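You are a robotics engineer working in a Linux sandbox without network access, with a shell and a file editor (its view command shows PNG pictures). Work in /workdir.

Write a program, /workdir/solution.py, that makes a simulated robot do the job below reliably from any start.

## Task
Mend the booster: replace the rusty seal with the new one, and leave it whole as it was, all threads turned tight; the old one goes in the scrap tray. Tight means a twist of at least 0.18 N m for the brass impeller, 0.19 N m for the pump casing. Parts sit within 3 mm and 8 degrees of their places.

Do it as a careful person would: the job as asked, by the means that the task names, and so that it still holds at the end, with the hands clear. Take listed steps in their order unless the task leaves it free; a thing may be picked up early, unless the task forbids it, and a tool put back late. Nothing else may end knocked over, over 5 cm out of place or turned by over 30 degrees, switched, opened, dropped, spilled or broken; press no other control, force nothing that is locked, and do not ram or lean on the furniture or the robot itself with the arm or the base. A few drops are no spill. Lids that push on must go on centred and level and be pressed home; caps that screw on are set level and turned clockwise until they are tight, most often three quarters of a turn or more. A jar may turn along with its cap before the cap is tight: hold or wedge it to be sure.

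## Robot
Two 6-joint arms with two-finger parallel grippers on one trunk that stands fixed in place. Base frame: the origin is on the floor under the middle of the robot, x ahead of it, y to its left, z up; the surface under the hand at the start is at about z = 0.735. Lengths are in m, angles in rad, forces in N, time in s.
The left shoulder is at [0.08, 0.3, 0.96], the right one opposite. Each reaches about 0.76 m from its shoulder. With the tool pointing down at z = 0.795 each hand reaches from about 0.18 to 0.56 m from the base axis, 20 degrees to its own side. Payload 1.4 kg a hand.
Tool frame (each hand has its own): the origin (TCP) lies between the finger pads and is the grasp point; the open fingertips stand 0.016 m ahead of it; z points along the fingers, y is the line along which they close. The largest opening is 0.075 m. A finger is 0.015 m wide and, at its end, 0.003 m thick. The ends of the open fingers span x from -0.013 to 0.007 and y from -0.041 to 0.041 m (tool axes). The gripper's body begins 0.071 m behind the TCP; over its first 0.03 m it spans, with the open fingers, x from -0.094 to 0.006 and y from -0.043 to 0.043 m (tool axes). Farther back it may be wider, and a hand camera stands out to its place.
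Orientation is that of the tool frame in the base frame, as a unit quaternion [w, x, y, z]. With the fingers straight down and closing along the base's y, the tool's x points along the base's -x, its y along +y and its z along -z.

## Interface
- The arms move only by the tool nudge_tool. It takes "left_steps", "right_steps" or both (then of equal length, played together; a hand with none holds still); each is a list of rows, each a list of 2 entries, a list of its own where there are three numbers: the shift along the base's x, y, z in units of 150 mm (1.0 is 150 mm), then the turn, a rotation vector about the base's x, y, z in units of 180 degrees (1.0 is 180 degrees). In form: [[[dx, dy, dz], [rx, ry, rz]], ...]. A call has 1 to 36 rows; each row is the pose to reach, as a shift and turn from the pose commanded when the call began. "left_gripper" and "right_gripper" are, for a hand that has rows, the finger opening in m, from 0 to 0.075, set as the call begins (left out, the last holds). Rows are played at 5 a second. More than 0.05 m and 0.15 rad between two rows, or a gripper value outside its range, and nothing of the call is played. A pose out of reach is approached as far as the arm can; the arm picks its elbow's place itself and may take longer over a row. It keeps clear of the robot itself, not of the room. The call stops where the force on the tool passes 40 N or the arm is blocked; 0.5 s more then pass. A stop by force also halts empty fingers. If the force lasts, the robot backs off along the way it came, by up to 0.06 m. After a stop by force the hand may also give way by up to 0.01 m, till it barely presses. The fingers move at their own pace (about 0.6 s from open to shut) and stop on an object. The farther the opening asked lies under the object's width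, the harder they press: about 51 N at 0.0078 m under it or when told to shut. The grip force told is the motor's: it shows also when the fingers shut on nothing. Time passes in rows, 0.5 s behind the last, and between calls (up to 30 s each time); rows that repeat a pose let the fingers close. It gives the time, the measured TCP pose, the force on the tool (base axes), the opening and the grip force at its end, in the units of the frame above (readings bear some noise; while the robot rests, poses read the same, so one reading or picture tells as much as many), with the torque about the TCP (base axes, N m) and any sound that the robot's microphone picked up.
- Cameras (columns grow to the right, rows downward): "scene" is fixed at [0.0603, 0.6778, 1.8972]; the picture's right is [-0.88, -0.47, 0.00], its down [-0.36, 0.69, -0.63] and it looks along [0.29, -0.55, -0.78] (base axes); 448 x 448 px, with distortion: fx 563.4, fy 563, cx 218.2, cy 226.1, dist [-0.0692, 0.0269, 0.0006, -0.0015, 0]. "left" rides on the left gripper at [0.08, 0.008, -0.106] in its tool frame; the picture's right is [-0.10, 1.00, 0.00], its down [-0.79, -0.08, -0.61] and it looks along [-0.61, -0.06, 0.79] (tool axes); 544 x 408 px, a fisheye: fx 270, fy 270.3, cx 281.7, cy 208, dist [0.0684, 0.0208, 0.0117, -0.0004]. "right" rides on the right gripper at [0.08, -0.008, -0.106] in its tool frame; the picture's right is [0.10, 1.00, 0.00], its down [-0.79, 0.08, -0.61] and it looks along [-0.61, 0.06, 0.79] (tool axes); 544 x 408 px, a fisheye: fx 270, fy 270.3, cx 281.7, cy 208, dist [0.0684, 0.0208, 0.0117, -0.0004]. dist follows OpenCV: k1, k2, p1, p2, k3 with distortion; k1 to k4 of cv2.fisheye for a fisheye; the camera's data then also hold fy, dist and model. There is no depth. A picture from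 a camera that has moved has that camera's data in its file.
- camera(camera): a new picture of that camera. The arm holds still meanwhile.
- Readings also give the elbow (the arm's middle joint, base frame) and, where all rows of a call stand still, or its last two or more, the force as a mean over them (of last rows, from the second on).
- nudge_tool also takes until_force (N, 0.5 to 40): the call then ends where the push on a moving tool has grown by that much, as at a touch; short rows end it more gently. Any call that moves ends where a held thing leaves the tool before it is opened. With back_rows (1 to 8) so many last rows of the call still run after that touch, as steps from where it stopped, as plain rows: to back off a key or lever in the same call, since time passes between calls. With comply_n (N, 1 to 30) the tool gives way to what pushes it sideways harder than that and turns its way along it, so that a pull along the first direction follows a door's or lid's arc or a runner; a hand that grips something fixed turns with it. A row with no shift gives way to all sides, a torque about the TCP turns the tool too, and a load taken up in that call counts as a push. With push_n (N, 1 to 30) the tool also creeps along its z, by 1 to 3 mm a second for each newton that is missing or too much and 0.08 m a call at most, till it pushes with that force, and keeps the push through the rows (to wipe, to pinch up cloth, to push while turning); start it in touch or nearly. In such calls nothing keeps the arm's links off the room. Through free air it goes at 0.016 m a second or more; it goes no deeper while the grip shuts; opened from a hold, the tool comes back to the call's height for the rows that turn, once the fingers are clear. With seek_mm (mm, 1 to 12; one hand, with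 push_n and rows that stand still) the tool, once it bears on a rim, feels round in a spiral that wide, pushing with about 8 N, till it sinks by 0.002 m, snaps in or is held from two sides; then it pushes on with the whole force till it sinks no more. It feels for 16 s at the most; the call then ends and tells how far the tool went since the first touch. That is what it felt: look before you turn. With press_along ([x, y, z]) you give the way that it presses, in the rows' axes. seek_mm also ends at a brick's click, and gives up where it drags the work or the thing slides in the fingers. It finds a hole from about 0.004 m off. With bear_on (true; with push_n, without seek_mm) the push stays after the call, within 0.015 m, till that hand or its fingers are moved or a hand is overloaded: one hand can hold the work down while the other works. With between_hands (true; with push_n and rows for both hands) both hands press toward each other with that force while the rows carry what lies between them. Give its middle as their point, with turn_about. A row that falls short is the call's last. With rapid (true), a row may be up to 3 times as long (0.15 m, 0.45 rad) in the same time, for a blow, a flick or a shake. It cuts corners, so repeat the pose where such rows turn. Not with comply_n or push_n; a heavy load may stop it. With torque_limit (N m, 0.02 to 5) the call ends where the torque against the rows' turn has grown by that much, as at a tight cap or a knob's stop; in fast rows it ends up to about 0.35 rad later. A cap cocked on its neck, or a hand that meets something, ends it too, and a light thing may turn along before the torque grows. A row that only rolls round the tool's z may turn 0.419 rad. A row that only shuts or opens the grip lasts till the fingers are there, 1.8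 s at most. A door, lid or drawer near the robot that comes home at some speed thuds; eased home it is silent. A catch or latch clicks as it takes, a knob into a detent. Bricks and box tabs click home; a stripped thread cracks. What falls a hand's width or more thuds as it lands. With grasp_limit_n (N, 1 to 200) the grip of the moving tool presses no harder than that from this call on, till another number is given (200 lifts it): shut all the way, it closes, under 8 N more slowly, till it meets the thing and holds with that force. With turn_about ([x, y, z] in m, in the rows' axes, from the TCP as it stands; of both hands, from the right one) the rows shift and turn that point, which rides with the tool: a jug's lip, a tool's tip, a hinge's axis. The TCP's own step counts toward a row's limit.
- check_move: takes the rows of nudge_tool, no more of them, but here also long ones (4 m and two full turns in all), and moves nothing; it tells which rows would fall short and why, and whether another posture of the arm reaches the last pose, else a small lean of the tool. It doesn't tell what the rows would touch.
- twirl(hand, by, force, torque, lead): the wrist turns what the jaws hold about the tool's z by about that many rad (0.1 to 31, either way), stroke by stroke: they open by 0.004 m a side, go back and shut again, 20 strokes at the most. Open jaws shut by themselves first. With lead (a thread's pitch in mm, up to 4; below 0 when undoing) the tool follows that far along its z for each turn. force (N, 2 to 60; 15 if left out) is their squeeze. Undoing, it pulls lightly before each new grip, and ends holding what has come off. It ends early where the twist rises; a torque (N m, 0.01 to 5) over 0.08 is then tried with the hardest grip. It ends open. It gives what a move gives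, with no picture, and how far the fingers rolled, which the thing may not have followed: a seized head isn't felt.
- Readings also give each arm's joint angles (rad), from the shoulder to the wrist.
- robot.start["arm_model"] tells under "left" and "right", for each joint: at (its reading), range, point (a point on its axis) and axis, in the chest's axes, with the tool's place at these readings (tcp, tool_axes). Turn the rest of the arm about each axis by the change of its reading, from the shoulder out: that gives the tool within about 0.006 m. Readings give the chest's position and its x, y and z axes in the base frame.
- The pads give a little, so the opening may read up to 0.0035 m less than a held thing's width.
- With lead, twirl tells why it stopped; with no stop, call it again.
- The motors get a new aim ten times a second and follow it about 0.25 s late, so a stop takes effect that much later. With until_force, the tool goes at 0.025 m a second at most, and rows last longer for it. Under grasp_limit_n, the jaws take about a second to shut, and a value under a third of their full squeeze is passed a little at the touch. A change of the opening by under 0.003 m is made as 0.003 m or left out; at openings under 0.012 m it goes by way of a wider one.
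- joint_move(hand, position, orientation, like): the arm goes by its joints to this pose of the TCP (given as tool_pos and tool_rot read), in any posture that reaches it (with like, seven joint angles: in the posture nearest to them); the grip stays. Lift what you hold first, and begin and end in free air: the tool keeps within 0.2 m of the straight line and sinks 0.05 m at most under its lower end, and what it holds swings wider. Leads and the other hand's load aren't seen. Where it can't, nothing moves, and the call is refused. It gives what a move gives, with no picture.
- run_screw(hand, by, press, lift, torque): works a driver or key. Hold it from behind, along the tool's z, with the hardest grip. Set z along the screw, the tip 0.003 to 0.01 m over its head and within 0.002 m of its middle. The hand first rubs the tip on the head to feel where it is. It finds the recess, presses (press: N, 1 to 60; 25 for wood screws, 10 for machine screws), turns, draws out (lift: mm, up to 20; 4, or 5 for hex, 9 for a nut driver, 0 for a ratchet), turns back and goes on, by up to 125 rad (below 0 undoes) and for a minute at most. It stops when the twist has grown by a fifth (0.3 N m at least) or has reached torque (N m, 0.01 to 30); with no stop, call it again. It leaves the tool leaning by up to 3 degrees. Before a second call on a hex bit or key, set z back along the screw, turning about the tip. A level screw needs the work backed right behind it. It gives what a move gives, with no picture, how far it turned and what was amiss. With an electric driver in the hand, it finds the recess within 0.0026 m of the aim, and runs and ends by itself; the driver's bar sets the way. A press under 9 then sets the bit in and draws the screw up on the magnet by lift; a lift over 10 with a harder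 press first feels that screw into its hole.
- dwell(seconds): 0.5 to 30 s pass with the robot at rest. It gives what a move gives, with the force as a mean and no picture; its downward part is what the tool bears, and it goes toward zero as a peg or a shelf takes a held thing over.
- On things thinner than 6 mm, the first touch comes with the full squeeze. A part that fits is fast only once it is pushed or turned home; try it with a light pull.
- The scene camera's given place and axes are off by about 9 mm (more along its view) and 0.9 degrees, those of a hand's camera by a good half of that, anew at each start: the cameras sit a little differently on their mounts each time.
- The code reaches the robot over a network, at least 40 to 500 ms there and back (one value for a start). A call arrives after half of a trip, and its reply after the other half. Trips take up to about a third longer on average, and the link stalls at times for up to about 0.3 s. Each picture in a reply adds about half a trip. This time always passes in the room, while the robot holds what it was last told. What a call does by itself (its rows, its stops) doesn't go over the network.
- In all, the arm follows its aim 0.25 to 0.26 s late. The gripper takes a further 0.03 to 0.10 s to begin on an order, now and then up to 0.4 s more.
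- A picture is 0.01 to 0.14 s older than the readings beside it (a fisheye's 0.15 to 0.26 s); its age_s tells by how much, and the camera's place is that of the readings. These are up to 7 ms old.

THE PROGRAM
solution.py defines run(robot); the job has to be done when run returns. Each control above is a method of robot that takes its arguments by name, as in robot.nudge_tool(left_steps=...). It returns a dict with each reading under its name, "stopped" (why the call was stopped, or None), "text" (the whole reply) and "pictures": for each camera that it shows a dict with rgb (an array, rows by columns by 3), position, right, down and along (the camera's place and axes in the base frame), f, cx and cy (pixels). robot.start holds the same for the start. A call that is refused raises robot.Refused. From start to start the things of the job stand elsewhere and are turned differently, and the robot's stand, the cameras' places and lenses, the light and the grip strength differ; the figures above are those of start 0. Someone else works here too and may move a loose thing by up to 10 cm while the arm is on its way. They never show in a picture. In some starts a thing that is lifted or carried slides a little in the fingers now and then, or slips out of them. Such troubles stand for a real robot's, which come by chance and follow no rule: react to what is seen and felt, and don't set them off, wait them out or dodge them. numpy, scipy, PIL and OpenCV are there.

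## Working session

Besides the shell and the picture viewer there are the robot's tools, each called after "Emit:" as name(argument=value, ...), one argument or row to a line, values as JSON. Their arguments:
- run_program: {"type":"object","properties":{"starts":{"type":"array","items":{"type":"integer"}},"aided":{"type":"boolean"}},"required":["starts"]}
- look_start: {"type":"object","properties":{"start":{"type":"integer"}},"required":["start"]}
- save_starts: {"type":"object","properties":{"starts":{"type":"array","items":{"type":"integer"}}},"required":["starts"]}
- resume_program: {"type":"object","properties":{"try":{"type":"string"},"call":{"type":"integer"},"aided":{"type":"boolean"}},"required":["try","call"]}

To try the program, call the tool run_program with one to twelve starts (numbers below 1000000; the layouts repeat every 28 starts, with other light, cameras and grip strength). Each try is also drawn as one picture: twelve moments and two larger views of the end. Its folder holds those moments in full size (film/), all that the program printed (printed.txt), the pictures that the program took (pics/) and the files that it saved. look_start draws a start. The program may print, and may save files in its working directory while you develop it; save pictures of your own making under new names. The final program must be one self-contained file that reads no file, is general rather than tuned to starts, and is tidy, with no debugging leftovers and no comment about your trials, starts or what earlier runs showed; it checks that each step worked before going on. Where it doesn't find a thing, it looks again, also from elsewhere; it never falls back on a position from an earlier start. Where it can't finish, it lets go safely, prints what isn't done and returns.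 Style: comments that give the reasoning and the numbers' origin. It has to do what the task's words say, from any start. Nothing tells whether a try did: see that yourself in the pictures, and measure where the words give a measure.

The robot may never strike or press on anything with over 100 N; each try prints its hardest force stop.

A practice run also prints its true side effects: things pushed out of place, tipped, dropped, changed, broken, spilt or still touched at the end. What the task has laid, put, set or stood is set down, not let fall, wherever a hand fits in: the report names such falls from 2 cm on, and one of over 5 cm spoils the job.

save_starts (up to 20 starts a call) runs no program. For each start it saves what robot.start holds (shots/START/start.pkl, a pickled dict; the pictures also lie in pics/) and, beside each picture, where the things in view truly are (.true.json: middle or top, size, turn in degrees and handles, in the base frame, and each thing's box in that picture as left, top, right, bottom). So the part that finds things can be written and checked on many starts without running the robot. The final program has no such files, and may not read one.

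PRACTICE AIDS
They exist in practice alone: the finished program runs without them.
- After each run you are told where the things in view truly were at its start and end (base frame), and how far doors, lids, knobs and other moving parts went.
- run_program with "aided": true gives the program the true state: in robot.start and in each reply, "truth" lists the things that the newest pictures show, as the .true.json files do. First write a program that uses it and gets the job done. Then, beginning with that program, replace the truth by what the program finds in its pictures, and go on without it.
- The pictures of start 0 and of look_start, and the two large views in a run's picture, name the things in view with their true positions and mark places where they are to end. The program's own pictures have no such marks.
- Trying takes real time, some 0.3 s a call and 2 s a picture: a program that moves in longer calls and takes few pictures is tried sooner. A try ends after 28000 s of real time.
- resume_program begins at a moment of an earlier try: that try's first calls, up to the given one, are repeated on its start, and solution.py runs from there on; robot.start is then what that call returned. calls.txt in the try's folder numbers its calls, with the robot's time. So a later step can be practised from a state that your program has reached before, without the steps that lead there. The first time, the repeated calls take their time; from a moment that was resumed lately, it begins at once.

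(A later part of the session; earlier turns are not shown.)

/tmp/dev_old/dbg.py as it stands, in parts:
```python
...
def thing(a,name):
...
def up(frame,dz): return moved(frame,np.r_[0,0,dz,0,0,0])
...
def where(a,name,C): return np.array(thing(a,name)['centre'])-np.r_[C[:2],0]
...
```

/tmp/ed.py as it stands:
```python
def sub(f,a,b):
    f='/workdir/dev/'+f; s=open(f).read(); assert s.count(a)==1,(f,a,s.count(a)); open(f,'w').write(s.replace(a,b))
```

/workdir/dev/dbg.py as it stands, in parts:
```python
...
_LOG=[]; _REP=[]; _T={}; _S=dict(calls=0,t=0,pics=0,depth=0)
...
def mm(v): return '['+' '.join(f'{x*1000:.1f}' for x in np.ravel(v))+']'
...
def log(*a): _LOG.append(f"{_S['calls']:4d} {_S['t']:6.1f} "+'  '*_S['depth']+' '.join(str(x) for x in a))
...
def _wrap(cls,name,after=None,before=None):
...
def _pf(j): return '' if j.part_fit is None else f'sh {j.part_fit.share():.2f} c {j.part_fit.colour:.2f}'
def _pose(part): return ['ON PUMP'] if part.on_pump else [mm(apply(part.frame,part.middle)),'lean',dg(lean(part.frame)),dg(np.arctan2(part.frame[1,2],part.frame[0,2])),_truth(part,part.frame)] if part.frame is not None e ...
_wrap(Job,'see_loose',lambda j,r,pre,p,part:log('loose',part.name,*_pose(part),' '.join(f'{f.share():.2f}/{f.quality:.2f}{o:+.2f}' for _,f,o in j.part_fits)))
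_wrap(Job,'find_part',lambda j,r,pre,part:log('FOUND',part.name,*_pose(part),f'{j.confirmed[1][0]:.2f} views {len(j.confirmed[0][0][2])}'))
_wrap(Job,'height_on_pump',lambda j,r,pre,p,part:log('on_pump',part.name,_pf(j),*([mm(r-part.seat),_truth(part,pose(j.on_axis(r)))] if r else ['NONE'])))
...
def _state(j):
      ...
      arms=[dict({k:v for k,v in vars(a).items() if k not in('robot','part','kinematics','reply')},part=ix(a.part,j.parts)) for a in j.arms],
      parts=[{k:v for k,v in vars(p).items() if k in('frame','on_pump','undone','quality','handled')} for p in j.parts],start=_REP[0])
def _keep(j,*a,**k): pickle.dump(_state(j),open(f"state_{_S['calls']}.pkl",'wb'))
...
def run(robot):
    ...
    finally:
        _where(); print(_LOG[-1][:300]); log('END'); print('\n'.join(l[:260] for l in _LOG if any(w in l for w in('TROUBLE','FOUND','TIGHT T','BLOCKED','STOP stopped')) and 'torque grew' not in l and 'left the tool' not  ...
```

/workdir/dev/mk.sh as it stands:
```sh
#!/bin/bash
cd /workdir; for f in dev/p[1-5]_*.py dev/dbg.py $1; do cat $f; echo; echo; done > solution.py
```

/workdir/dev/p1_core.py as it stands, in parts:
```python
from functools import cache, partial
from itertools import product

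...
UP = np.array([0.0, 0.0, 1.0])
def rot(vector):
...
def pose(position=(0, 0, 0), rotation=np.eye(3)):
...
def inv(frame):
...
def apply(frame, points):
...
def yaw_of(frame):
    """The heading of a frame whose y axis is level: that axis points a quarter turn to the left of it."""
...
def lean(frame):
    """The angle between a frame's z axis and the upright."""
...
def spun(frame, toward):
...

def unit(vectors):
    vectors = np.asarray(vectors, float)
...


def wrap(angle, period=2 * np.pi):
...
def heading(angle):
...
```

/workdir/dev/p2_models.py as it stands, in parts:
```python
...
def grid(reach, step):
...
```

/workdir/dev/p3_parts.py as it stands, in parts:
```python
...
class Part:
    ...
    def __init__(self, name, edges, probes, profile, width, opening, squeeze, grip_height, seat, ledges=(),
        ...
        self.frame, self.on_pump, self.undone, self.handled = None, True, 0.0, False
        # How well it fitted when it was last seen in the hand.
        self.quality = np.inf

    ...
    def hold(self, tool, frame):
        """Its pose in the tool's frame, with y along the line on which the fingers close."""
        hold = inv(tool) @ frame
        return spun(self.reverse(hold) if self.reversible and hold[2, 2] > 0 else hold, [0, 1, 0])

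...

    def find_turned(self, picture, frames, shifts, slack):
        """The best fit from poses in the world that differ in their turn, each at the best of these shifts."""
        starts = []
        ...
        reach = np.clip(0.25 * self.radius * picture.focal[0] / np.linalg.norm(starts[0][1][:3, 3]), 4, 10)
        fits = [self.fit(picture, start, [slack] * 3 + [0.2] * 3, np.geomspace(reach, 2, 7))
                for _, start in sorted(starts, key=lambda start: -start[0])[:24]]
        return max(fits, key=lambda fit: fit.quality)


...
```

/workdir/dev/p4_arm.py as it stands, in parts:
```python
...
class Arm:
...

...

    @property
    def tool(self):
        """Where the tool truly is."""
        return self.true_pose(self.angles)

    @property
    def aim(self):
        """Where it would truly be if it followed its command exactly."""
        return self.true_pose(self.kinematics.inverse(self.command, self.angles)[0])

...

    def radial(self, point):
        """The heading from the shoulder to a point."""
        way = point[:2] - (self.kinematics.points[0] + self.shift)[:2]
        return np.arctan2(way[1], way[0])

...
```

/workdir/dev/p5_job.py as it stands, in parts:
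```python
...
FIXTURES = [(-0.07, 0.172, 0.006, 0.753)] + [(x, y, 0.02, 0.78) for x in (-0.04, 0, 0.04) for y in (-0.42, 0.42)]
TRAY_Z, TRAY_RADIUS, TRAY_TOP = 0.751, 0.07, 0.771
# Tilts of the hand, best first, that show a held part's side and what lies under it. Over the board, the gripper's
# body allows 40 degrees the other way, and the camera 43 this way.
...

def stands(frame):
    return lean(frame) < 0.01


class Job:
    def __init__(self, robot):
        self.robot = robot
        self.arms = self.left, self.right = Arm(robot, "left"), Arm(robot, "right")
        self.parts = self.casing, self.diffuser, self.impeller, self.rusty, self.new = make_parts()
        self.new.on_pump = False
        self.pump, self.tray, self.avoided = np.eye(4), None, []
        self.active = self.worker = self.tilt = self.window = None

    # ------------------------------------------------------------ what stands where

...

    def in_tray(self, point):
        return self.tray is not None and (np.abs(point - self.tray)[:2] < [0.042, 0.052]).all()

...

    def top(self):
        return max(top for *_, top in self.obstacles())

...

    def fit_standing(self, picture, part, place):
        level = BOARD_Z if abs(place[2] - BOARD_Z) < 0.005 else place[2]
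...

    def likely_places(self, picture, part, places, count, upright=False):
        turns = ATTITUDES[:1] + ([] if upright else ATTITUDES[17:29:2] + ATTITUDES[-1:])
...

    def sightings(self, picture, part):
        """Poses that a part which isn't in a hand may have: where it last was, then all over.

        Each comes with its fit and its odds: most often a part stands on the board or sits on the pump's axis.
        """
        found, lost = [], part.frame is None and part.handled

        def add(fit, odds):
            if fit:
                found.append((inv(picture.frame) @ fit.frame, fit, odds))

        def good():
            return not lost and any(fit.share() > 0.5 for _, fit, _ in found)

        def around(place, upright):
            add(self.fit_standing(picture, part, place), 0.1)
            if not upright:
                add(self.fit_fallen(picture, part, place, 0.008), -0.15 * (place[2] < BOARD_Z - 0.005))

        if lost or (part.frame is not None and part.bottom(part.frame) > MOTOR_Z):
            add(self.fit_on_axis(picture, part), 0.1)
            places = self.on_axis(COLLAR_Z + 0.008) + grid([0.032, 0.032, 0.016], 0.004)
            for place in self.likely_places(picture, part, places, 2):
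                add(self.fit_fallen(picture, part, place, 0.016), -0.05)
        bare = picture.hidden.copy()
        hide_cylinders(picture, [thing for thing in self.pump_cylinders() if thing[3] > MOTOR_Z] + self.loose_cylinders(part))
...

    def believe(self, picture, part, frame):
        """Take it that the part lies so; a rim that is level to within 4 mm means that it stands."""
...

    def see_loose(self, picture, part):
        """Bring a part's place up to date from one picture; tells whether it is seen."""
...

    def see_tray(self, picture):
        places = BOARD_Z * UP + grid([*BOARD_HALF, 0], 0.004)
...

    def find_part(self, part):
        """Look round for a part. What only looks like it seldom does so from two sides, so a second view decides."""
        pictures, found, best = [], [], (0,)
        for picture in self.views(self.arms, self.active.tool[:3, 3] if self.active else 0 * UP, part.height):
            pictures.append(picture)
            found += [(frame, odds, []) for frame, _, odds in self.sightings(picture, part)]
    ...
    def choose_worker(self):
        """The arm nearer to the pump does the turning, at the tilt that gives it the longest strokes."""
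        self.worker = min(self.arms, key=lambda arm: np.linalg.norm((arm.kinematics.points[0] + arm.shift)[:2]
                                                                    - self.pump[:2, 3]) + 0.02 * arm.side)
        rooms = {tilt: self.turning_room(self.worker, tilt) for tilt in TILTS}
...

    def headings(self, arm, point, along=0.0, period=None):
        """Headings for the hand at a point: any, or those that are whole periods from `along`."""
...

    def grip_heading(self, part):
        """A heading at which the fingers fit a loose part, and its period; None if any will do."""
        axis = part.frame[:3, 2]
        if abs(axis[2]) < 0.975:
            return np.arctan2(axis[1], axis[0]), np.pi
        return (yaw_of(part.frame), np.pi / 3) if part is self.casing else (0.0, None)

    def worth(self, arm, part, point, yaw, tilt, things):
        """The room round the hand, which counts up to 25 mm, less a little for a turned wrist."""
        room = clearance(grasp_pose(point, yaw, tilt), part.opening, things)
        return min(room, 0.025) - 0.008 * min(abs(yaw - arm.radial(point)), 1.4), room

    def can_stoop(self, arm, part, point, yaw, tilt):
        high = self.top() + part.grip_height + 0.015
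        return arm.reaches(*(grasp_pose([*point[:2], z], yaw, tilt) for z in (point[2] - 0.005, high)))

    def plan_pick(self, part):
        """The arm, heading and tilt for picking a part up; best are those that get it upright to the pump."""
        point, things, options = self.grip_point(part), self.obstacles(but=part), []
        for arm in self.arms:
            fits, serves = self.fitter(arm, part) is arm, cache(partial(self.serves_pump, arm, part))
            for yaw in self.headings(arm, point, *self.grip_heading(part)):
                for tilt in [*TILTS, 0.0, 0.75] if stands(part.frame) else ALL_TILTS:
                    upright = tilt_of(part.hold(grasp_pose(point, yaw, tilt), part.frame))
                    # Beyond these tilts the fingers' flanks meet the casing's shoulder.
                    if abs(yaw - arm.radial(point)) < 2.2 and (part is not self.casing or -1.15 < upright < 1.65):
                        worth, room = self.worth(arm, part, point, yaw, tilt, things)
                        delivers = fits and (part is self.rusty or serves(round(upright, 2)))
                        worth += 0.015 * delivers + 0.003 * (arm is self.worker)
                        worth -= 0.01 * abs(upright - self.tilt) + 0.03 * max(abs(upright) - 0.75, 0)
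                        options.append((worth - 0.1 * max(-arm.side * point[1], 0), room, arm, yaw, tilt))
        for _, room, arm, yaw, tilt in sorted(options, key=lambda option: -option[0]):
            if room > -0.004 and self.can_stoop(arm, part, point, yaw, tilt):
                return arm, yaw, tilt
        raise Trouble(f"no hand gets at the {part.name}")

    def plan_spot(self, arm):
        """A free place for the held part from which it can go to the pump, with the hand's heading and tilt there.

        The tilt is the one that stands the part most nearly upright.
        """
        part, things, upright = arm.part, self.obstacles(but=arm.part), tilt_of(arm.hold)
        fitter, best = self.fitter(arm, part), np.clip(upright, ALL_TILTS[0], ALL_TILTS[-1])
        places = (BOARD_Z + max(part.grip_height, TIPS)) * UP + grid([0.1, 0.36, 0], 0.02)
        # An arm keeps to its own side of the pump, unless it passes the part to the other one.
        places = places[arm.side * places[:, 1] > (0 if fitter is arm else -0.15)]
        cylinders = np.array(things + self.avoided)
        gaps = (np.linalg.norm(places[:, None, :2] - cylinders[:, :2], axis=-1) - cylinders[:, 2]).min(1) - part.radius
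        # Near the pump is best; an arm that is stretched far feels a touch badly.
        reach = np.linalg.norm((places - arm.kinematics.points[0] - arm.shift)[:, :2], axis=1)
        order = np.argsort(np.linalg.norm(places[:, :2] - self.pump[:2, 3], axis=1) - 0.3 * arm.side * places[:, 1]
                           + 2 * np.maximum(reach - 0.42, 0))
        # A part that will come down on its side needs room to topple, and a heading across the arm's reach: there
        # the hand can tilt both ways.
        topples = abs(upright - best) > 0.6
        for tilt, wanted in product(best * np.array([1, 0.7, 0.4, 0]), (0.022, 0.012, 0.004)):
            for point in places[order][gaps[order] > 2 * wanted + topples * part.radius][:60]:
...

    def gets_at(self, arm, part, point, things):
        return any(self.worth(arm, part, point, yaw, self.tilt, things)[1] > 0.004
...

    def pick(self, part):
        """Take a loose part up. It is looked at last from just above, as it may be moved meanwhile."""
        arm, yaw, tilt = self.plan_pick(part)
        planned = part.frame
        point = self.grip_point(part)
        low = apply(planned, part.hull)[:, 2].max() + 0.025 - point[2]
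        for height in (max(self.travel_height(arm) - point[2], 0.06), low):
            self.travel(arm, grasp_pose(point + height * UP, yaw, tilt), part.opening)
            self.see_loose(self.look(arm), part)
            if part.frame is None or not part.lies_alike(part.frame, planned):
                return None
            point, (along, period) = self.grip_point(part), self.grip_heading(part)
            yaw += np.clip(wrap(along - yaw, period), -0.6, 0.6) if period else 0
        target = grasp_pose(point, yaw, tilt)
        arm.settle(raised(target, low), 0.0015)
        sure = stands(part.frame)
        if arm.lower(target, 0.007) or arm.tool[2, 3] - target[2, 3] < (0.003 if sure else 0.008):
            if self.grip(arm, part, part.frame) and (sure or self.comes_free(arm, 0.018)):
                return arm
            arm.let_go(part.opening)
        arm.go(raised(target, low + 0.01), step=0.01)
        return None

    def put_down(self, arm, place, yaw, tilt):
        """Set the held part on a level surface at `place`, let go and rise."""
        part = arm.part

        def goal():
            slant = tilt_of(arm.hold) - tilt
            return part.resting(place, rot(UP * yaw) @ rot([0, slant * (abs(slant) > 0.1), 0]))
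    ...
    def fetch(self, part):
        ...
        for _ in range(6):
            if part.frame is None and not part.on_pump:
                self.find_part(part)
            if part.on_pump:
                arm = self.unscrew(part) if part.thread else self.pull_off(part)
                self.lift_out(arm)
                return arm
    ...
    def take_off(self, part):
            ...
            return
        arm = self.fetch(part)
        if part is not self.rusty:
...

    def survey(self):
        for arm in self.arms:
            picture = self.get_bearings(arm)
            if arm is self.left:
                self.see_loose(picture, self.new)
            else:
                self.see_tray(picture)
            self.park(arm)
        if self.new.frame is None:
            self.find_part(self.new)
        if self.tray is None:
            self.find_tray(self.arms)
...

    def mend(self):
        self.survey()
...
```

View /tmp/a.png

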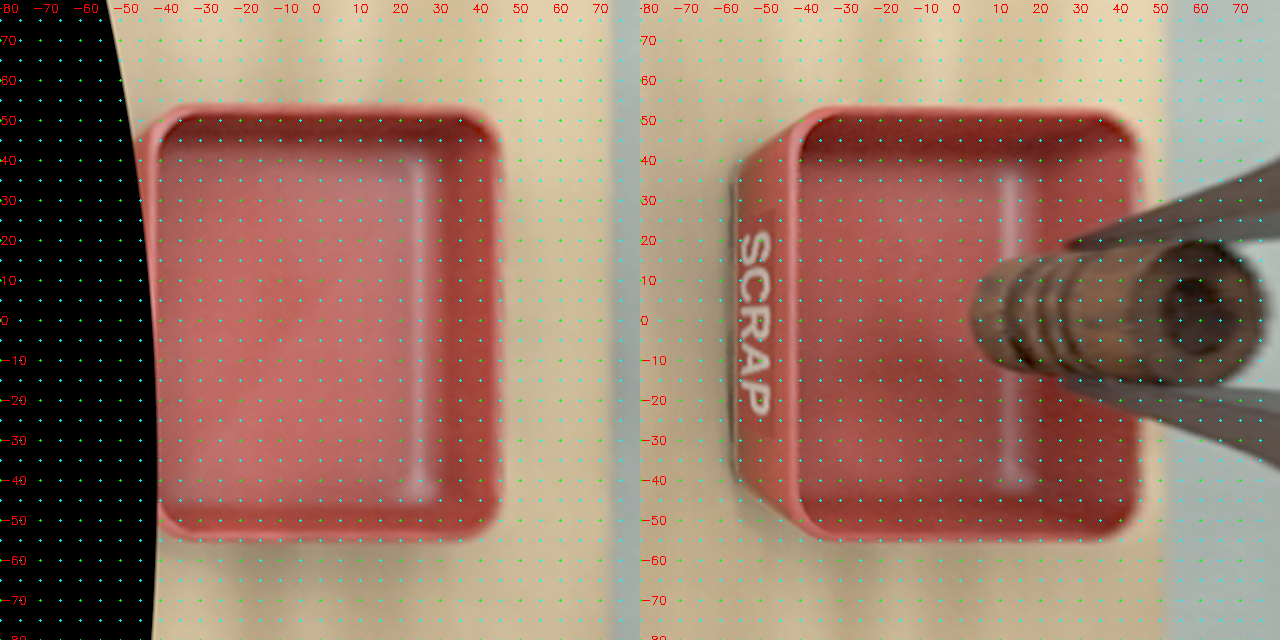

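```bash
cd /workdir; cp dev/p*.py dev/dbg.py dev/old/; python - <<'E'
exec(open('/tmp/ed.py').read())
import re
f='/workdir/dev/p5_job.py'
def cut(a,b,new):
    s=open(f).read(); i=s.index(a); j=s.index(b,i); open(f,'w').write(s[:i]+new+s[j:])
sub('p5_job.py','TRAY_Z, TRAY_RADIUS, TRAY_TOP = 0.751, 0.07, 0.771\n','''TRAY_HALF, TRAY_Z, TRAY_TOP = np.array([0.045, 0.055]), 0.751, 0.771
TRAY_WALL = np.vstack([np.linspace(start, end, 8) for start, end, _ in rectangle_sides(TRAY_HALF - 0.002)])
''')
sub('p5_job.py','''def stands(frame):
    return lean(frame) < 0.01
''','''def stands(frame):
    return lean(frame) < 0.01


def off_line(points, start, ends):
    """How far points lie from the straight ways between a start and its ends, seen from above."""
    points, way = points[..., :2] - start[:2], ends[..., :2] - start[:2]
    share = np.clip((points * way).sum(-1) / ((way**2).sum(-1) + 1e-9), 0, 1)
    return np.linalg.norm(points - share[..., None] * way, axis=-1)
''')
sub('p5_job.py','''        self.active = self.worker = self.tilt = self.window = None
''','''        self.active = self.worker = self.tilt = self.window = None
        self.chance = np.random.default_rng(0)
''')
cut('    def in_tray(self, point):','    def top(self):','''    def tray_cylinders(self):
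        if self.tray is None:
            return []
        return [(*self.tray[:2], TRAY_HALF[0], TRAY_Z)] + [(x, y, 0.003, TRAY_TOP) for x, y, _ in self.tray + TRAY_WALL]

    def obstacles(self, but=None):
        return FIXTURES + self.pump_cylinders() + self.loose_cylinders(but) + self.tray_cylinders()

    def on_ground(self, places):
        """These places at the height of what is there: the table, the board, the pump's plate or the tray."""
        floors = [(np.eye(4), BOARD_HALF, BOARD_Z), (self.pump, PLATE_HALF, PLATE_Z)]
        floors += [] if self.tray is None else [(pose(self.tray), TRAY_HALF, TRAY_Z)]
        places = places * [1, 1, 0] + TABLE_Z * UP
        for frame, half, z in floors:
            places[..., 2] = np.where((np.abs(apply(inv(frame), places)[..., :2]) < half).all(-1), z, places[..., 2])
        return places

''')
cut('    def fit_standing(self','    def likely_places','''    def fit_about(self, picture, part, frame):
        """The part's fit if it lies about so."""
        spread = [0.003, 0.003, 0.0015, 0.006, 0.006, 0.01] if stands(frame) else [0.003] * 3 + [0.15, 0.15, 0.01]
        return part.find(picture, picture.frame @ shifted(frame, grid([0.009, 0.009, 0], 0.001)), spread)

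    def fit_fallen(self, picture, part, place, rise):
        """The part's fit, turned any way, if it rests about on `place` or up to `rise` higher or lower."""
        shifts = grid([0.5 * part.radius, 0.5 * part.radius, 0], part.radius / 8)
        eye = inv(picture.frame)[:3, 3]
        ray = (eye - place) / (eye - place)[2]
        shifts = np.vstack([shifts + lift * ray for lift in grid([0, 0, rise], 0.008)[:, 2]])
        fits = part.fits_turned(picture, [part.resting(place, turn) for turn in ATTITUDES], shifts)
        return max((fit for fit in fits if fit.sound and abs(part.bottom(inv(picture.frame) @ fit.frame) - place[2])
                    < rise + 0.005), key=lambda fit: fit.quality, default=None)

''')
cut('    def sightings(self','    def believe(self','''    def sightings(self, picture, part):
        """Poses in which a loose part seems to lie, with their fits and their odds.

        Most often a part stands on the board or sits on the pump's axis. One that has been handled may lie any way.
        """
        found = []
        if part.handled:
            places = self.on_axis(COLLAR_Z + 0.008) + grid([0.032, 0.032, 0.016], 0.004)
            found += [(self.fit_on_axis(picture, part), 0.1)]
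            found += [(self.fit_fallen(picture, part, place, 0.016), -0.05)
                      for place in self.likely_places(picture, part, places, 2)]
        bare = picture.hidden.copy()
        hide_cylinders(picture, [thing for thing in self.pump_cylinders() if thing[3] > MOTOR_Z]
                       + self.loose_cylinders(but=part))
        places = self.on_ground(grid([*BOARD_HALF, 0], part.radius / 5))
        found += [(self.fit_about(picture, part, pose(place)), 0.1)
                  for place in self.likely_places(picture, part, places, 4, upright=True)]
        if part.handled:
            places = self.on_ground(grid([0.26, 0.44, 0], max(part.radius / 4, 0.004)))
            found += [(self.fit_fallen(picture, part, place, 0.008), -0.15 * (place[2] == TABLE_Z))
                      for place in self.likely_places(picture, part, places, 4)]
        picture.hidden = bare
        return [(inv(picture.frame) @ fit.frame, fit, odds) for fit, odds in found if fit]

''')
cut('    def see_loose(self','    def see_tray(self','''    def follow(self, picture, part):
        """Bring a loose part's place up to date; it is forgotten if the part isn't there."""
        fit, part.frame = self.fit_about(picture, part, part.frame), None
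        self.part_fit = fit  # DEV
        if fit:
            self.believe(picture, part, inv(picture.frame) @ fit.frame)

''')
sub('p5_job.py','''    def find_part(self, part):
        """Look round for a part. What only looks like it seldom does so from two sides, so a second view decides."""
        pictures, found, best = [], [], (0,)
        for picture in self.views(self.arms, self.active.tool[:3, 3] if self.active else 0 * UP, part.height):
''','''    def find_part(self, part, *at_hand):
        """Look round for a part. What only looks like it seldom does so from two sides, so a second view decides."""
        pictures, found, best = [], [], (0,)
        near = self.active.tool[:3, 3] if self.active else 0 * UP
        for picture in chain(at_hand, self.views(self.arms, near, part.height)):
''')
sub('p1_core.py','import product','import chain, product')
cut('    def headings(self','    def can_stoop','''    def grip_heading(self, part):
        """A heading at which the fingers fit a loose part well, and the step from one such heading to the next."""
        if part is self.casing and stands(part.frame):
            return yaw_of(part.frame), np.pi / 3
        return np.arctan2(part.frame[1, 2], part.frame[0, 2]), np.pi / 16

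    def headings(self, arm, point, along=0.0, step=np.pi / 16):
        """The headings, whole steps from `along`, that the wrist allows at a point."""
        turns = wrap(along - arm.radial(point) + np.arange(0, 2 * np.pi - 0.01, step))
        return arm.radial(point) + turns[np.abs(turns) < 2.2]

    def worth(self, arm, part, point, yaw, tilt, things):
        """The room round the hand, which counts up to 25 mm, less a little for a turned wrist."""
        room = clearance(grasp_pose(point, yaw, tilt), part.opening, things)
        return min(room, 0.025) + 2 * min(room, 0) - 0.008 * min(abs(yaw - arm.radial(point)), 1.4), room

''')
cut('    def plan_pick(self','    def gets_at','''    def plan_pick(self, part):
        """The arm, heading and tilt for picking a part up; best are those that get it upright to the pump.

        After misses, chance has a growing say, so that other ways are tried.
        """
        point, things, options = self.grip_point(part), self.obstacles(but=part), []
        for arm in self.arms:
            fits, serves = self.fitter(arm, part) is arm, cache(partial(self.serves_pump, arm, part))
            for yaw, tilt in product(self.headings(arm, point, *self.grip_heading(part)),
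                                     [*TILTS, 0.0, 0.75, -0.35] if stands(part.frame) else ALL_TILTS):
                # The pads square up a part that is 20 degrees askew.
                askew = abs(part.frame[:3, 2] @ heading(yaw + np.pi / 2))
                upright = tilt_of(part.hold(grasp_pose(point, yaw, tilt), part.frame))
                # Beyond these tilts the fingers' flanks meet the casing's shoulder.
                if askew > 0.35 or (part is self.casing and not -1.15 < upright < 1.65):
                    continue
                worth, room = self.worth(arm, part, point, yaw, tilt, things)
                delivers = fits and (part is self.rusty or serves(round(upright, 2)))
                worth += 0.015 * delivers + 0.003 * (arm is self.worker) - 0.1 * max(-arm.side * point[1], 0)
                worth -= 0.03 * askew + 0.01 * abs(wrap(upright - self.tilt)) + 0.03 * max(abs(upright) - 0.75, 0)
                options.append((worth + 0.003 * part.misses * self.chance.normal(), room, arm, yaw, tilt))
        # The hand's balls are wider than the hand, and it is lowered gently.
        for _, room, arm, yaw, tilt in sorted(options, key=lambda option: -option[0]):
            if room > -0.01 and self.can_stoop(arm, part, point, yaw, tilt):
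                return arm, yaw, tilt
        part.frame = None
        raise Trouble(f"no hand gets at the {part.name}")

    def spot_costs(self, arm, places):
        """How ill places suit the held part.

        No part should pass over another, so the first to come off goes farthest, and the seals' ways stay free.
        """
        part, pump = arm.part, self.on_axis(0)
        due = 0.12 + 0.1 * (self.diffuser.on_pump + self.impeller.on_pump)
        costs = np.abs(np.linalg.norm((places - pump)[:, :2], axis=1) - due) - 0.3 * arm.side * places[:, 1]
        for x, y, radius, _ in self.loose_cylinders(but=part) + self.tray_cylinders()[:1]:
            costs += 2 * np.maximum(part.radius + radius - off_line(np.array([x, y]), pump, places), 0)
        for end in [self.tray] + ([] if self.new.frame is None else [self.new.frame[:3, 3]]):
            costs += 2 * np.maximum(part.radius + 0.025 - off_line(places, pump, end), 0)
        # An arm that is stretched far feels a touch badly.
        return costs + 2 * np.maximum(np.linalg.norm((places - arm.shoulder)[:, :2], axis=1) - 0.42, 0)

    def plan_spot(self, arm):
        """A free place for the held part from which it can go to the pump, with the hand's heading and tilt there.

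        The tilt is the one that stands the part most nearly upright.
        """
        part, things, upright = arm.part, self.obstacles(but=arm.part), tilt_of(arm.hold)
        fitter, best = self.fitter(arm, part), np.clip(upright, ALL_TILTS[0], ALL_TILTS[-1])
        places = (BOARD_Z + max(part.grip_height, TIPS)) * UP + grid([0.1, 0.36, 0], 0.02)
        # An arm keeps to its own side of the pump, unless it passes the part to the other one.
        places = places[arm.side * places[:, 1] > (0 if fitter is arm else -0.15)]
        places = places[np.argsort(self.spot_costs(arm, places))]
        cylinders = np.array(things + self.avoided)
        gaps = (np.linalg.norm(places[:, None, :2] - cylinders[:, :2], axis=-1) - cylinders[:, 2]).min(1) - part.radius
        # A part that will come down on its side needs room to topple, and a heading across the arm's reach: there
        # the hand can tilt both ways.
        topples = abs(upright - best) > 0.6
        for tilt, wanted in product(best * np.array([1, 0.7, 0.4, 0]), (0.022, 0.012, 0.004)):
            for point in places[gaps > 2 * wanted + topples * part.radius][:60]:
                yaws = self.headings(arm, point)
                yaws = yaws[np.abs(yaws - arm.radial(point)) > 1.1] if topples else yaws
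                options = sorted((self.worth(arm, part, point, yaw, tilt, things)[0], yaw) for yaw in yaws)
                yaw = next((yaw for worth, yaw in options[::-1]
                            if worth > wanted - 0.01 * topples and self.can_stoop(arm, part, point, yaw, tilt)), None)
                if yaw is not None and self.leaves_room(part, point, wanted) and (
                        fitter is arm or self.gets_at(fitter, part, point, things)):
                    return point, yaw, tilt
        raise Trouble(f"there is no room on the board for the {part.name}")

''')
cut('    def pick(self','    def put_down','''    def pick(self, part):
        """Take a loose part up. It is looked at last from just above, as it may be moved meanwhile."""
        arm, yaw, tilt = self.plan_pick(part)
        part.misses += 1
        planned, point = part.frame, self.grip_point(part)
        low = apply(planned, part.hull)[:, 2].max() + 0.025 - point[2]
        for height in (max(self.travel_height(arm) - point[2], 0.06), low):
            self.travel(arm, grasp_pose(point + height * UP, yaw, tilt), part.opening)
            before = self.grip_heading(part)[0]
            self.follow(self.look(arm), part)
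            if part.frame is None or not part.lies_alike(part.frame, planned):
                return None
            point = self.grip_point(part)
            if part is self.casing and stands(part.frame):
                yaw += wrap(yaw_of(part.frame) - yaw, np.pi / 3)
            elif abs(part.frame[2, 2]) < 0.9:
                yaw += wrap(self.grip_heading(part)[0] - before, np.pi)
        target = grasp_pose(point, yaw, tilt)
        arm.settle(raised(target, low), 0.0015)
        sure = stands(part.frame)
        if arm.lower(target, 0.007) or arm.tool[2, 3] - target[2, 3] < (0.003 if sure else 0.008):
            if self.grip(arm, part, part.frame) and (sure or self.comes_free(arm, 0.018)):
                part.misses = 0
                return arm
            arm.let_go(part.opening)
        arm.go(raised(target, low + 0.01), step=0.01)
        return None

''')
sub('p5_job.py','''np.linalg.norm((arm.kinematics.points[0] + arm.shift)[:2]
                                                                    - self.pump[:2, 3]) + 0.02 * arm.side)''','''np.linalg.norm(arm.shoulder[:2] - self.pump[:2, 3]) + 0.02 * arm.side)''')
sub('p4_arm.py','''    def radial(self, point):
        """The heading from the shoulder to a point."""
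        way = point[:2] - (self.kinematics.points[0] + self.shift)[:2]
''','''    @property
    def shoulder(self):
        return self.kinematics.points[0] + self.shift

    def radial(self, point):
        """The heading from the shoulder to a point."""
        way = point[:2] - self.shoulder[:2]
''')
sub('p5_job.py','''        if part.frame is None and not part.on_pump:
            self.find_part(part)
        if part is self.rusty and part.frame is not None and self.in_tray(apply(part.frame, part.middle)):
            return
        arm = self.fetch(part)''','''        arm = self.fetch(part)''')
cut('    def survey(self','    def mend(self','''    def survey(self):
        self.see_tray(self.get_bearings(self.right))
        self.park(self.right)
        picture = self.get_bearings(self.left)
        self.active = self.left
        self.find_part(self.new, picture)
        if self.tray is None:
            self.find_tray(self.arms)
        self.choose_worker()

''')
sub('p3_parts.py','''    def find_turned(self, picture, frames, shifts, slack):
        """The best fit from poses in the world that differ in their turn, each at the best of these shifts."""''','''    def fits_turned(self, picture, frames, shifts):
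        """Fits from poses in the world that differ in their turn, each at the best of these shifts."""''')
sub('p3_parts.py','''        fits = [self.fit(picture, start, [slack] * 3 + [0.2] * 3, np.geomspace(reach, 2, 7))
                for _, start in sorted(starts, key=lambda start: -start[0])[:24]]
        return max(fits, key=lambda fit: fit.quality)''','''        return [self.fit(picture, start, [0.004] * 3 + [0.2] * 3, np.geomspace(reach, 2, 7))
                for _, start in sorted(starts, key=lambda start: -start[0])[:24]]''')
sub('p3_parts.py','''        # How well it fitted when it was last seen in the hand.
        self.quality = np.inf''','''        # How well it fitted when it was last seen in the hand, and how often the hand has missed it since.
        self.quality, self.misses = np.inf, 0''')
sub('p3_parts.py','''        """Its pose in the tool's frame, with y along the line on which the fingers close."""
        hold = inv(tool) @ frame
        return spun(self.reverse(hold) if self.reversible and hold[2, 2] > 0 else hold, [0, 1, 0])''','''        """Its pose in the tool's frame, once the pads have centred it and squared it up."""
        hold = inv(tool) @ frame
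        hold = self.reverse(hold) if self.reversible and hold[2, 2] > 0 else hold
        rotation = rot([0, np.arctan2(hold[0, 2], hold[2, 2]), 0])
        return pose(apply(hold, self.middle) * [1, 0, 1] - rotation @ self.middle, rotation)''')
sub('dbg.py',"""_wrap(Job,'see_loose',lambda j,r,pre,p,part:log('loose',part.name,*_pose(part),' '.join(f'{f.share():.2f}/{f.quality:.2f}{o:+.2f}' for _,f,o in j.part_fits)))""","""_wrap(Job,'follow',lambda j,r,pre,p,part:log('loose',part.name,*_pose(part),_pf(j)))
_wrap(Job,'sightings',lambda j,r,pre,p,part:log('sight',' '.join(f'{mm(apply(F,part.middle)//.001*.001).replace(".0","")}L{np.degrees(lean(F)):.0f} {f.share():.2f}/{f.quality:.2f}{o:+.2f}' for F,f,o in r)))""")
sub('dbg.py',"lambda j,r,pre,part:log('FOUND'","lambda j,r,pre,part,*a:log('FOUND'")
sub('dbg.py',"'quality','handled')","'quality','handled','misses')")
E
grep -n "spun\|in_tray\|TRAY_RADIUS\|see_loose\|fit_standing\|find_turned" dev/p*.py; cat /tmp/plan.py
```

```text
dev/p1_core.py:55:def spun(frame, toward):
exec(open('/workdir/dev/env.py').read())
class R:
    def __init__(s,st): s.start=st
for i in range(28):
    T=truth0(i); b=np.r_[T['seal repair kit board']['centre'][:2],0]; j=Job(R(start(i))); t0=time.time()
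    for a in j.arms: a.shift=-b
    j.tray=np.r_[(np.array(T['scrap tray']['centre'])-b)[:2],BOARD_Z] if 'scrap tray' in T else np.array([.07,-.255,BOARD_Z])
    j.new.frame=flat_pose(*(np.array(T['new seal']['centre'])-b)[:2],0,BOARD_Z)
    out=f'{i} {b[:2]}'
    try:
        j.choose_worker(); w=j.worker; out+=f' {w.name[0]} t{np.degrees(j.tilt):.0f} w{np.degrees(np.ptp(j.window)):.0f}'
        for p in j.parts[:3]:
            p.on_pump=False; w.part=p; w.hold=inv(grasp_pose(p.grip_height*UP,0,j.tilt)); pt,yaw,tilt=j.plan_spot(w); w.part=None; p.frame=flat_pose(*pt[:2],yaw,BOARD_Z)
            out+=f' | {np.round(pt[:2],2)} {np.degrees(yaw-w.radial(pt)):.0f} {np.degrees(tilt-j.tilt):.0f}'
        out+=' | rusty '+str(any(j.serves_pump(j.right,j.rusty,t) for t in TILTS)); j.rusty.on_pump=False
        for p in (j.new,j.impeller,j.diffuser,j.casing):
            a,yaw,tilt=j.plan_pick(p); pt=j.grip_point(p); room=j.worth(a,p,pt,yaw,tilt,j.obstacles(p))[1]
            out+=f' | {a.name[0]} {np.degrees(yaw-a.radial(pt)):.0f} t{np.degrees(tilt):.0f} r{room*1000:.0f} {"" if j.serves_pump(a,p,tilt) else "NOSERVE"}'; p.frame=None; p.on_pump=True
    except Trouble as e: out+=' TROUBLE '+str(e)
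    print(out,f'{time.time()-t0:.0f}s')
```

```bash
cd /workdir; python - <<'E'
import re
f='dev/p1_core.py'; s=open(f).read(); i=s.index('def spun('); j=s.index('def unit(')
open(f,'w').write(s[:i]+s[j:])
E
python /tmp/plan.py
```

```text
0 [0.432 0.   ] r t27 w132 | [-0.1 -0.3] 0 -0 | [-0.06 -0.18] 1 -0 | [-0.1 -0.1] -14 -0 | rusty True | l 18 t27 r26  | r -48 t36 r22  | r 1 t27 r25  | r 0 t27 r79  0s
1 [ 0.432 -0.05 ] r t27 w132 | [-0.1 -0.3] -1 -0 | [-0.1  -0.18] -14 -0 | [ 0.1  -0.12] -4 -0 | rusty True | l 2 t27 r28  | r -4 t27 r31  | r -14 t27 r27  | r -1 t27 r84  0s
2 [0.382 0.05 ] l t27 w132 | [-0.08  0.32] -5 -0 | [0.   0.22] 5 -0 | [0.08 0.14] 15 -0 | rusty True | l 66 t16 r16  | l 4 t22 r24  | l 5 t27 r26  | l -5 t27 r58  0s
3 [0.432 0.05 ] l t27 w132 | [0.06 0.3 ] 5 -0 | [-0.1  0.3] 1 -0 | [0.04 0.16] 1 -0 | rusty True | l 3 t27 r27  | l 1 t27 r42  | l 1 t27 r76  | l 5 t27 r63  0s
4 [0.432 0.   ] r t27 w132 | [-0.1 -0.3] -0 -0 | [-0.06 -0.18] 1 -0 | [-0.1 -0.1] -14 -0 | rusty True | l -14 t27 r61  | r -48 t36 r22  | r 1 t27 r25  | r -0 t27 r79  0s
5 [ 0.432 -0.1  ] r t27 w132 | [-0.1 -0.3] -2 -0 | [-0.1  -0.18] -4 -0 | [ 0.1  -0.12] 2 -0 | rusty True | l 3 t27 r29  | r 2 t27 r31  | r -4 t27 r27  | r -2 t27 r90  0s
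6 [ 0.382 -0.05 ] r t27 w132 | [-0.08 -0.32] 5 -0 | [-0.08 -0.18] 18 -0 | [ 0.1  -0.12] -17 -0 | rusty True | l -94 t27 r22  | r 5 t22 r28  | r 6 t22 r39  | r 5 t27 r58  0s
7 [0.432 0.   ] r t27 w132 | [-0.1 -0.3] -0 -0 | [-0.06 -0.18] 1 -0 | [-0.1 -0.1] -14 -0 | rusty True | l -3 t27 r50  | r -48 t36 r22  | r 1 t27 r25  | r -0 t27 r79  0s
8 [ 0.332 -0.1  ] r t27 w132 | [-0.04 -0.32] -6 -0 | [-0.04 -0.22] -51 -0 | [ 0.1  -0.12] -1 -0 | rusty True | l -4 t27 r27  | r -1 t27 r26  | r -51 t27 r24  | r -6 t27 r51  1s
9 [0.482 0.05 ] l t27 w132 | [-0.1  0.3] 2 -0 | [0.   0.22] 15 -0 | [0.08 0.14] 12 -0 | rusty True | l 1 t27 r38  | l 1 t22 r24  | l 15 t27 r26  | l 2 t27 r84  0s
10 [ 0.432 -0.1  ] r t27 w132 | [-0.1 -0.3] -2 -0 | [-0.1  -0.18] -4 -0 | [ 0.1  -0.12] 2 -0 | rusty True | l 3 t27 r69  | r 2 t27 r31  | r -4 t27 r27  | r -2 t27 r90  0s
11 [ 0.432 -0.05 ] r t27 w132 | [-0.1 -0.3] -1 -0 | [-0.1  -0.18] -14 -0 | [ 0.1  -0.12] -4 -0 | rusty True | l 2 t27 r66  | r -4 t27 r31  | r -14 t27 r27  | r -1 t27 r84  0s
12 [0.482 0.1  ] l t27 w132 | [-0.1  0.3] 5 -0 | [0.   0.22] 9 -0 | [0.08 0.14] 7 -0 | rusty True | l -3 t27 r43  | l 7 t27 r26  | l 9 t27 r26  | l 5 t27 r90  0s
13 [0.432 0.   ] r t27 w132 | [-0.1 -0.3] 0 -0 | [-0.06 -0.18] 1 -0 | [-0.1 -0.1] -14 -0 | rusty True | l -8 t27 r51  | r -48 t36 r22  | r 1 t27 r25  | r 0 t27 r79  0s
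14 [ 0.382 -0.05 ] r t27 w132 | [-0.08 -0.32] 5 -0 | [-0.08 -0.18] 18 -0 | [ 0.1  -0.12] -17 -0 | rusty True | l 14 t27 r25  | r 5 t22 r28  | r 6 t22 r39  | r 5 t27 r58  0s
15 [0.482 0.05 ] l t27 w132 | [-0.08  0.32] -0 -0 | [0.06 0.28] 19 -0 | [0.06 0.14] 2 -0 | rusty True | l 5 t27 r28  | l 2 t27 r28  | l 19 t27 r26  | l -0 t27 r58  0s
16 [0.382 0.05 ] l t27 w132 | [0.08 0.32] 1 -0 | [0.08 0.2 ] 7 -0 | [-0.06  0.26] -13 -0 | rusty True | l 5 t27 r42  | l -2 t22 r39  | l 7 t27 r27  | l 1 t27 r52  0s
17 [0.382 0.05 ] l t27 w132 | [0.1 0.3] 4 -0 | [0.08 0.18] -1 -0 | [-0.06  0.26] -13 -0 | rusty True | l -1 t27 r24  | l -2 t22 r39  | l -1 t27 r27  | l 4 t27 r77  0s
18 [0.382 0.05 ] l t27 w132 | [0.08 0.32] 1 -0 | [0.   0.22] 5 -0 | [0.08 0.14] 15 -0 | rusty True | l -9 t27 r17  | l 4 t22 r24  | l 5 t27 r45  | l 1 t27 r52  0s
19 [ 0.432 -0.05 ] r t27 w132 | [-0.1 -0.3] -1 -0 | [-0.1  -0.18] -14 -0 | [ 0.1  -0.12] -4 -0 | rusty True | l -1 t27 r52  | r -4 t27 r31  | r -14 t27 r27  | r -1 t27 r84  0s
20 [0.382 0.05 ] l t27 w132 | [0.08 0.32] 1 -0 | [0.   0.22] 5 -0 | [0.08 0.14] 15 -0 | rusty True | l -44 t27 r39  | l 4 t22 r24  | l 5 t27 r45  | l 1 t27 r52  0s
21 [ 0.382 -0.05 ] r t27 w132 | [-0.08 -0.32] 5 -0 | [-0.08 -0.18] 18 -0 | [ 0.1  -0.12] -17 -0 | rusty True | l -35 t27 r46  | r 5 t22 r28  | r 6 t22 r39  | r 5 t27 r58  0s
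22 [0.432 0.   ] r t27 w132 | [-0.1 -0.3] -0 -0 | [-0.06 -0.18] 1 -0 | [-0.1 -0.1] -14 -0 | rusty True | l 52 t27 r27  | r -48 t36 r22  | r 1 t27 r25  | r -0 t27 r79  0s
23 [0.382 0.1  ] l t27 w132 | [-0.1  0.3] 21 -0 | [0.1 0.2] 0 -0 | [0.1  0.32] 18 -0 | rusty True | l 3 t27 r48  | l 7 t22 r25  | l 0 t27 r58  | l 21 t27 r104  0s
24 [ 0.482 -0.1  ] r t27 w132 | [-0.1 -0.3] -5 -0 | [-0.1  -0.18] -4 -0 | [ 0.1  -0.12] 3 -0 | rusty True | l 4 t32 r27  | r 3 t27 r31  | r -4 t27 r27  | r -5 t27 r90  0s
25 [ 0.432 -0.1  ] r t27 w132 | [-0.1 -0.3] -2 -0 | [-0.1  -0.18] -4 -0 | [ 0.1  -0.12] 2 -0 | rusty True | l -0 t27 r37  | r 2 t27 r31  | r -4 t27 r27  | r -2 t27 r90  0s
26 [0.382 0.05 ] l t27 w132 | [0.08 0.32] 1 -0 | [0.08 0.2 ] 7 -0 | [-0.02  0.24] 2 -0 | rusty True | l -11 t27 r24  | l 2 t27 r42  | l 7 t27 r27  | l 1 t27 r52  0s
27 [ 0.432 -0.05 ] r t27 w132 | [-0.1 -0.3] -1 -0 | [-0.1  -0.18] -14 -0 | [ 0.1  -0.12] -4 -0 | rusty True | l -58 t27 r17  | r -4 t27 r31  | r -14 t27 r27  | r -1 t27 r84  0s
```

```bash
cd /workdir; python - <<'E'
exec(open('/tmp/ed.py').read())
sub('dbg.py',"""print('\\n'.join(l[:260] for l in _LOG if any(w in l for w in('TROUBLE','FOUND','TIGHT T','BLOCKED','STOP stopped')) and 'torque grew' not in l and 'left the tool' not in l))""","""print('\\n'.join([' '.join(l[:4].split()+l[11:260].split()) for l in _LOG[:-2] if any(w in l for w in('TROUBLE','FOUND','BLOCKED','STOP stopped','DROP')) and 'torque grew' not in l and 'left the tool' not in l and 'on purpose' not in l and not ('FOUND' in l and 'lean [0.0]' in l and 'ttilt 0 ' in l)][:16]))""")
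E
dev/mk.sh dev/sab.py
```

```text
(no output)
```

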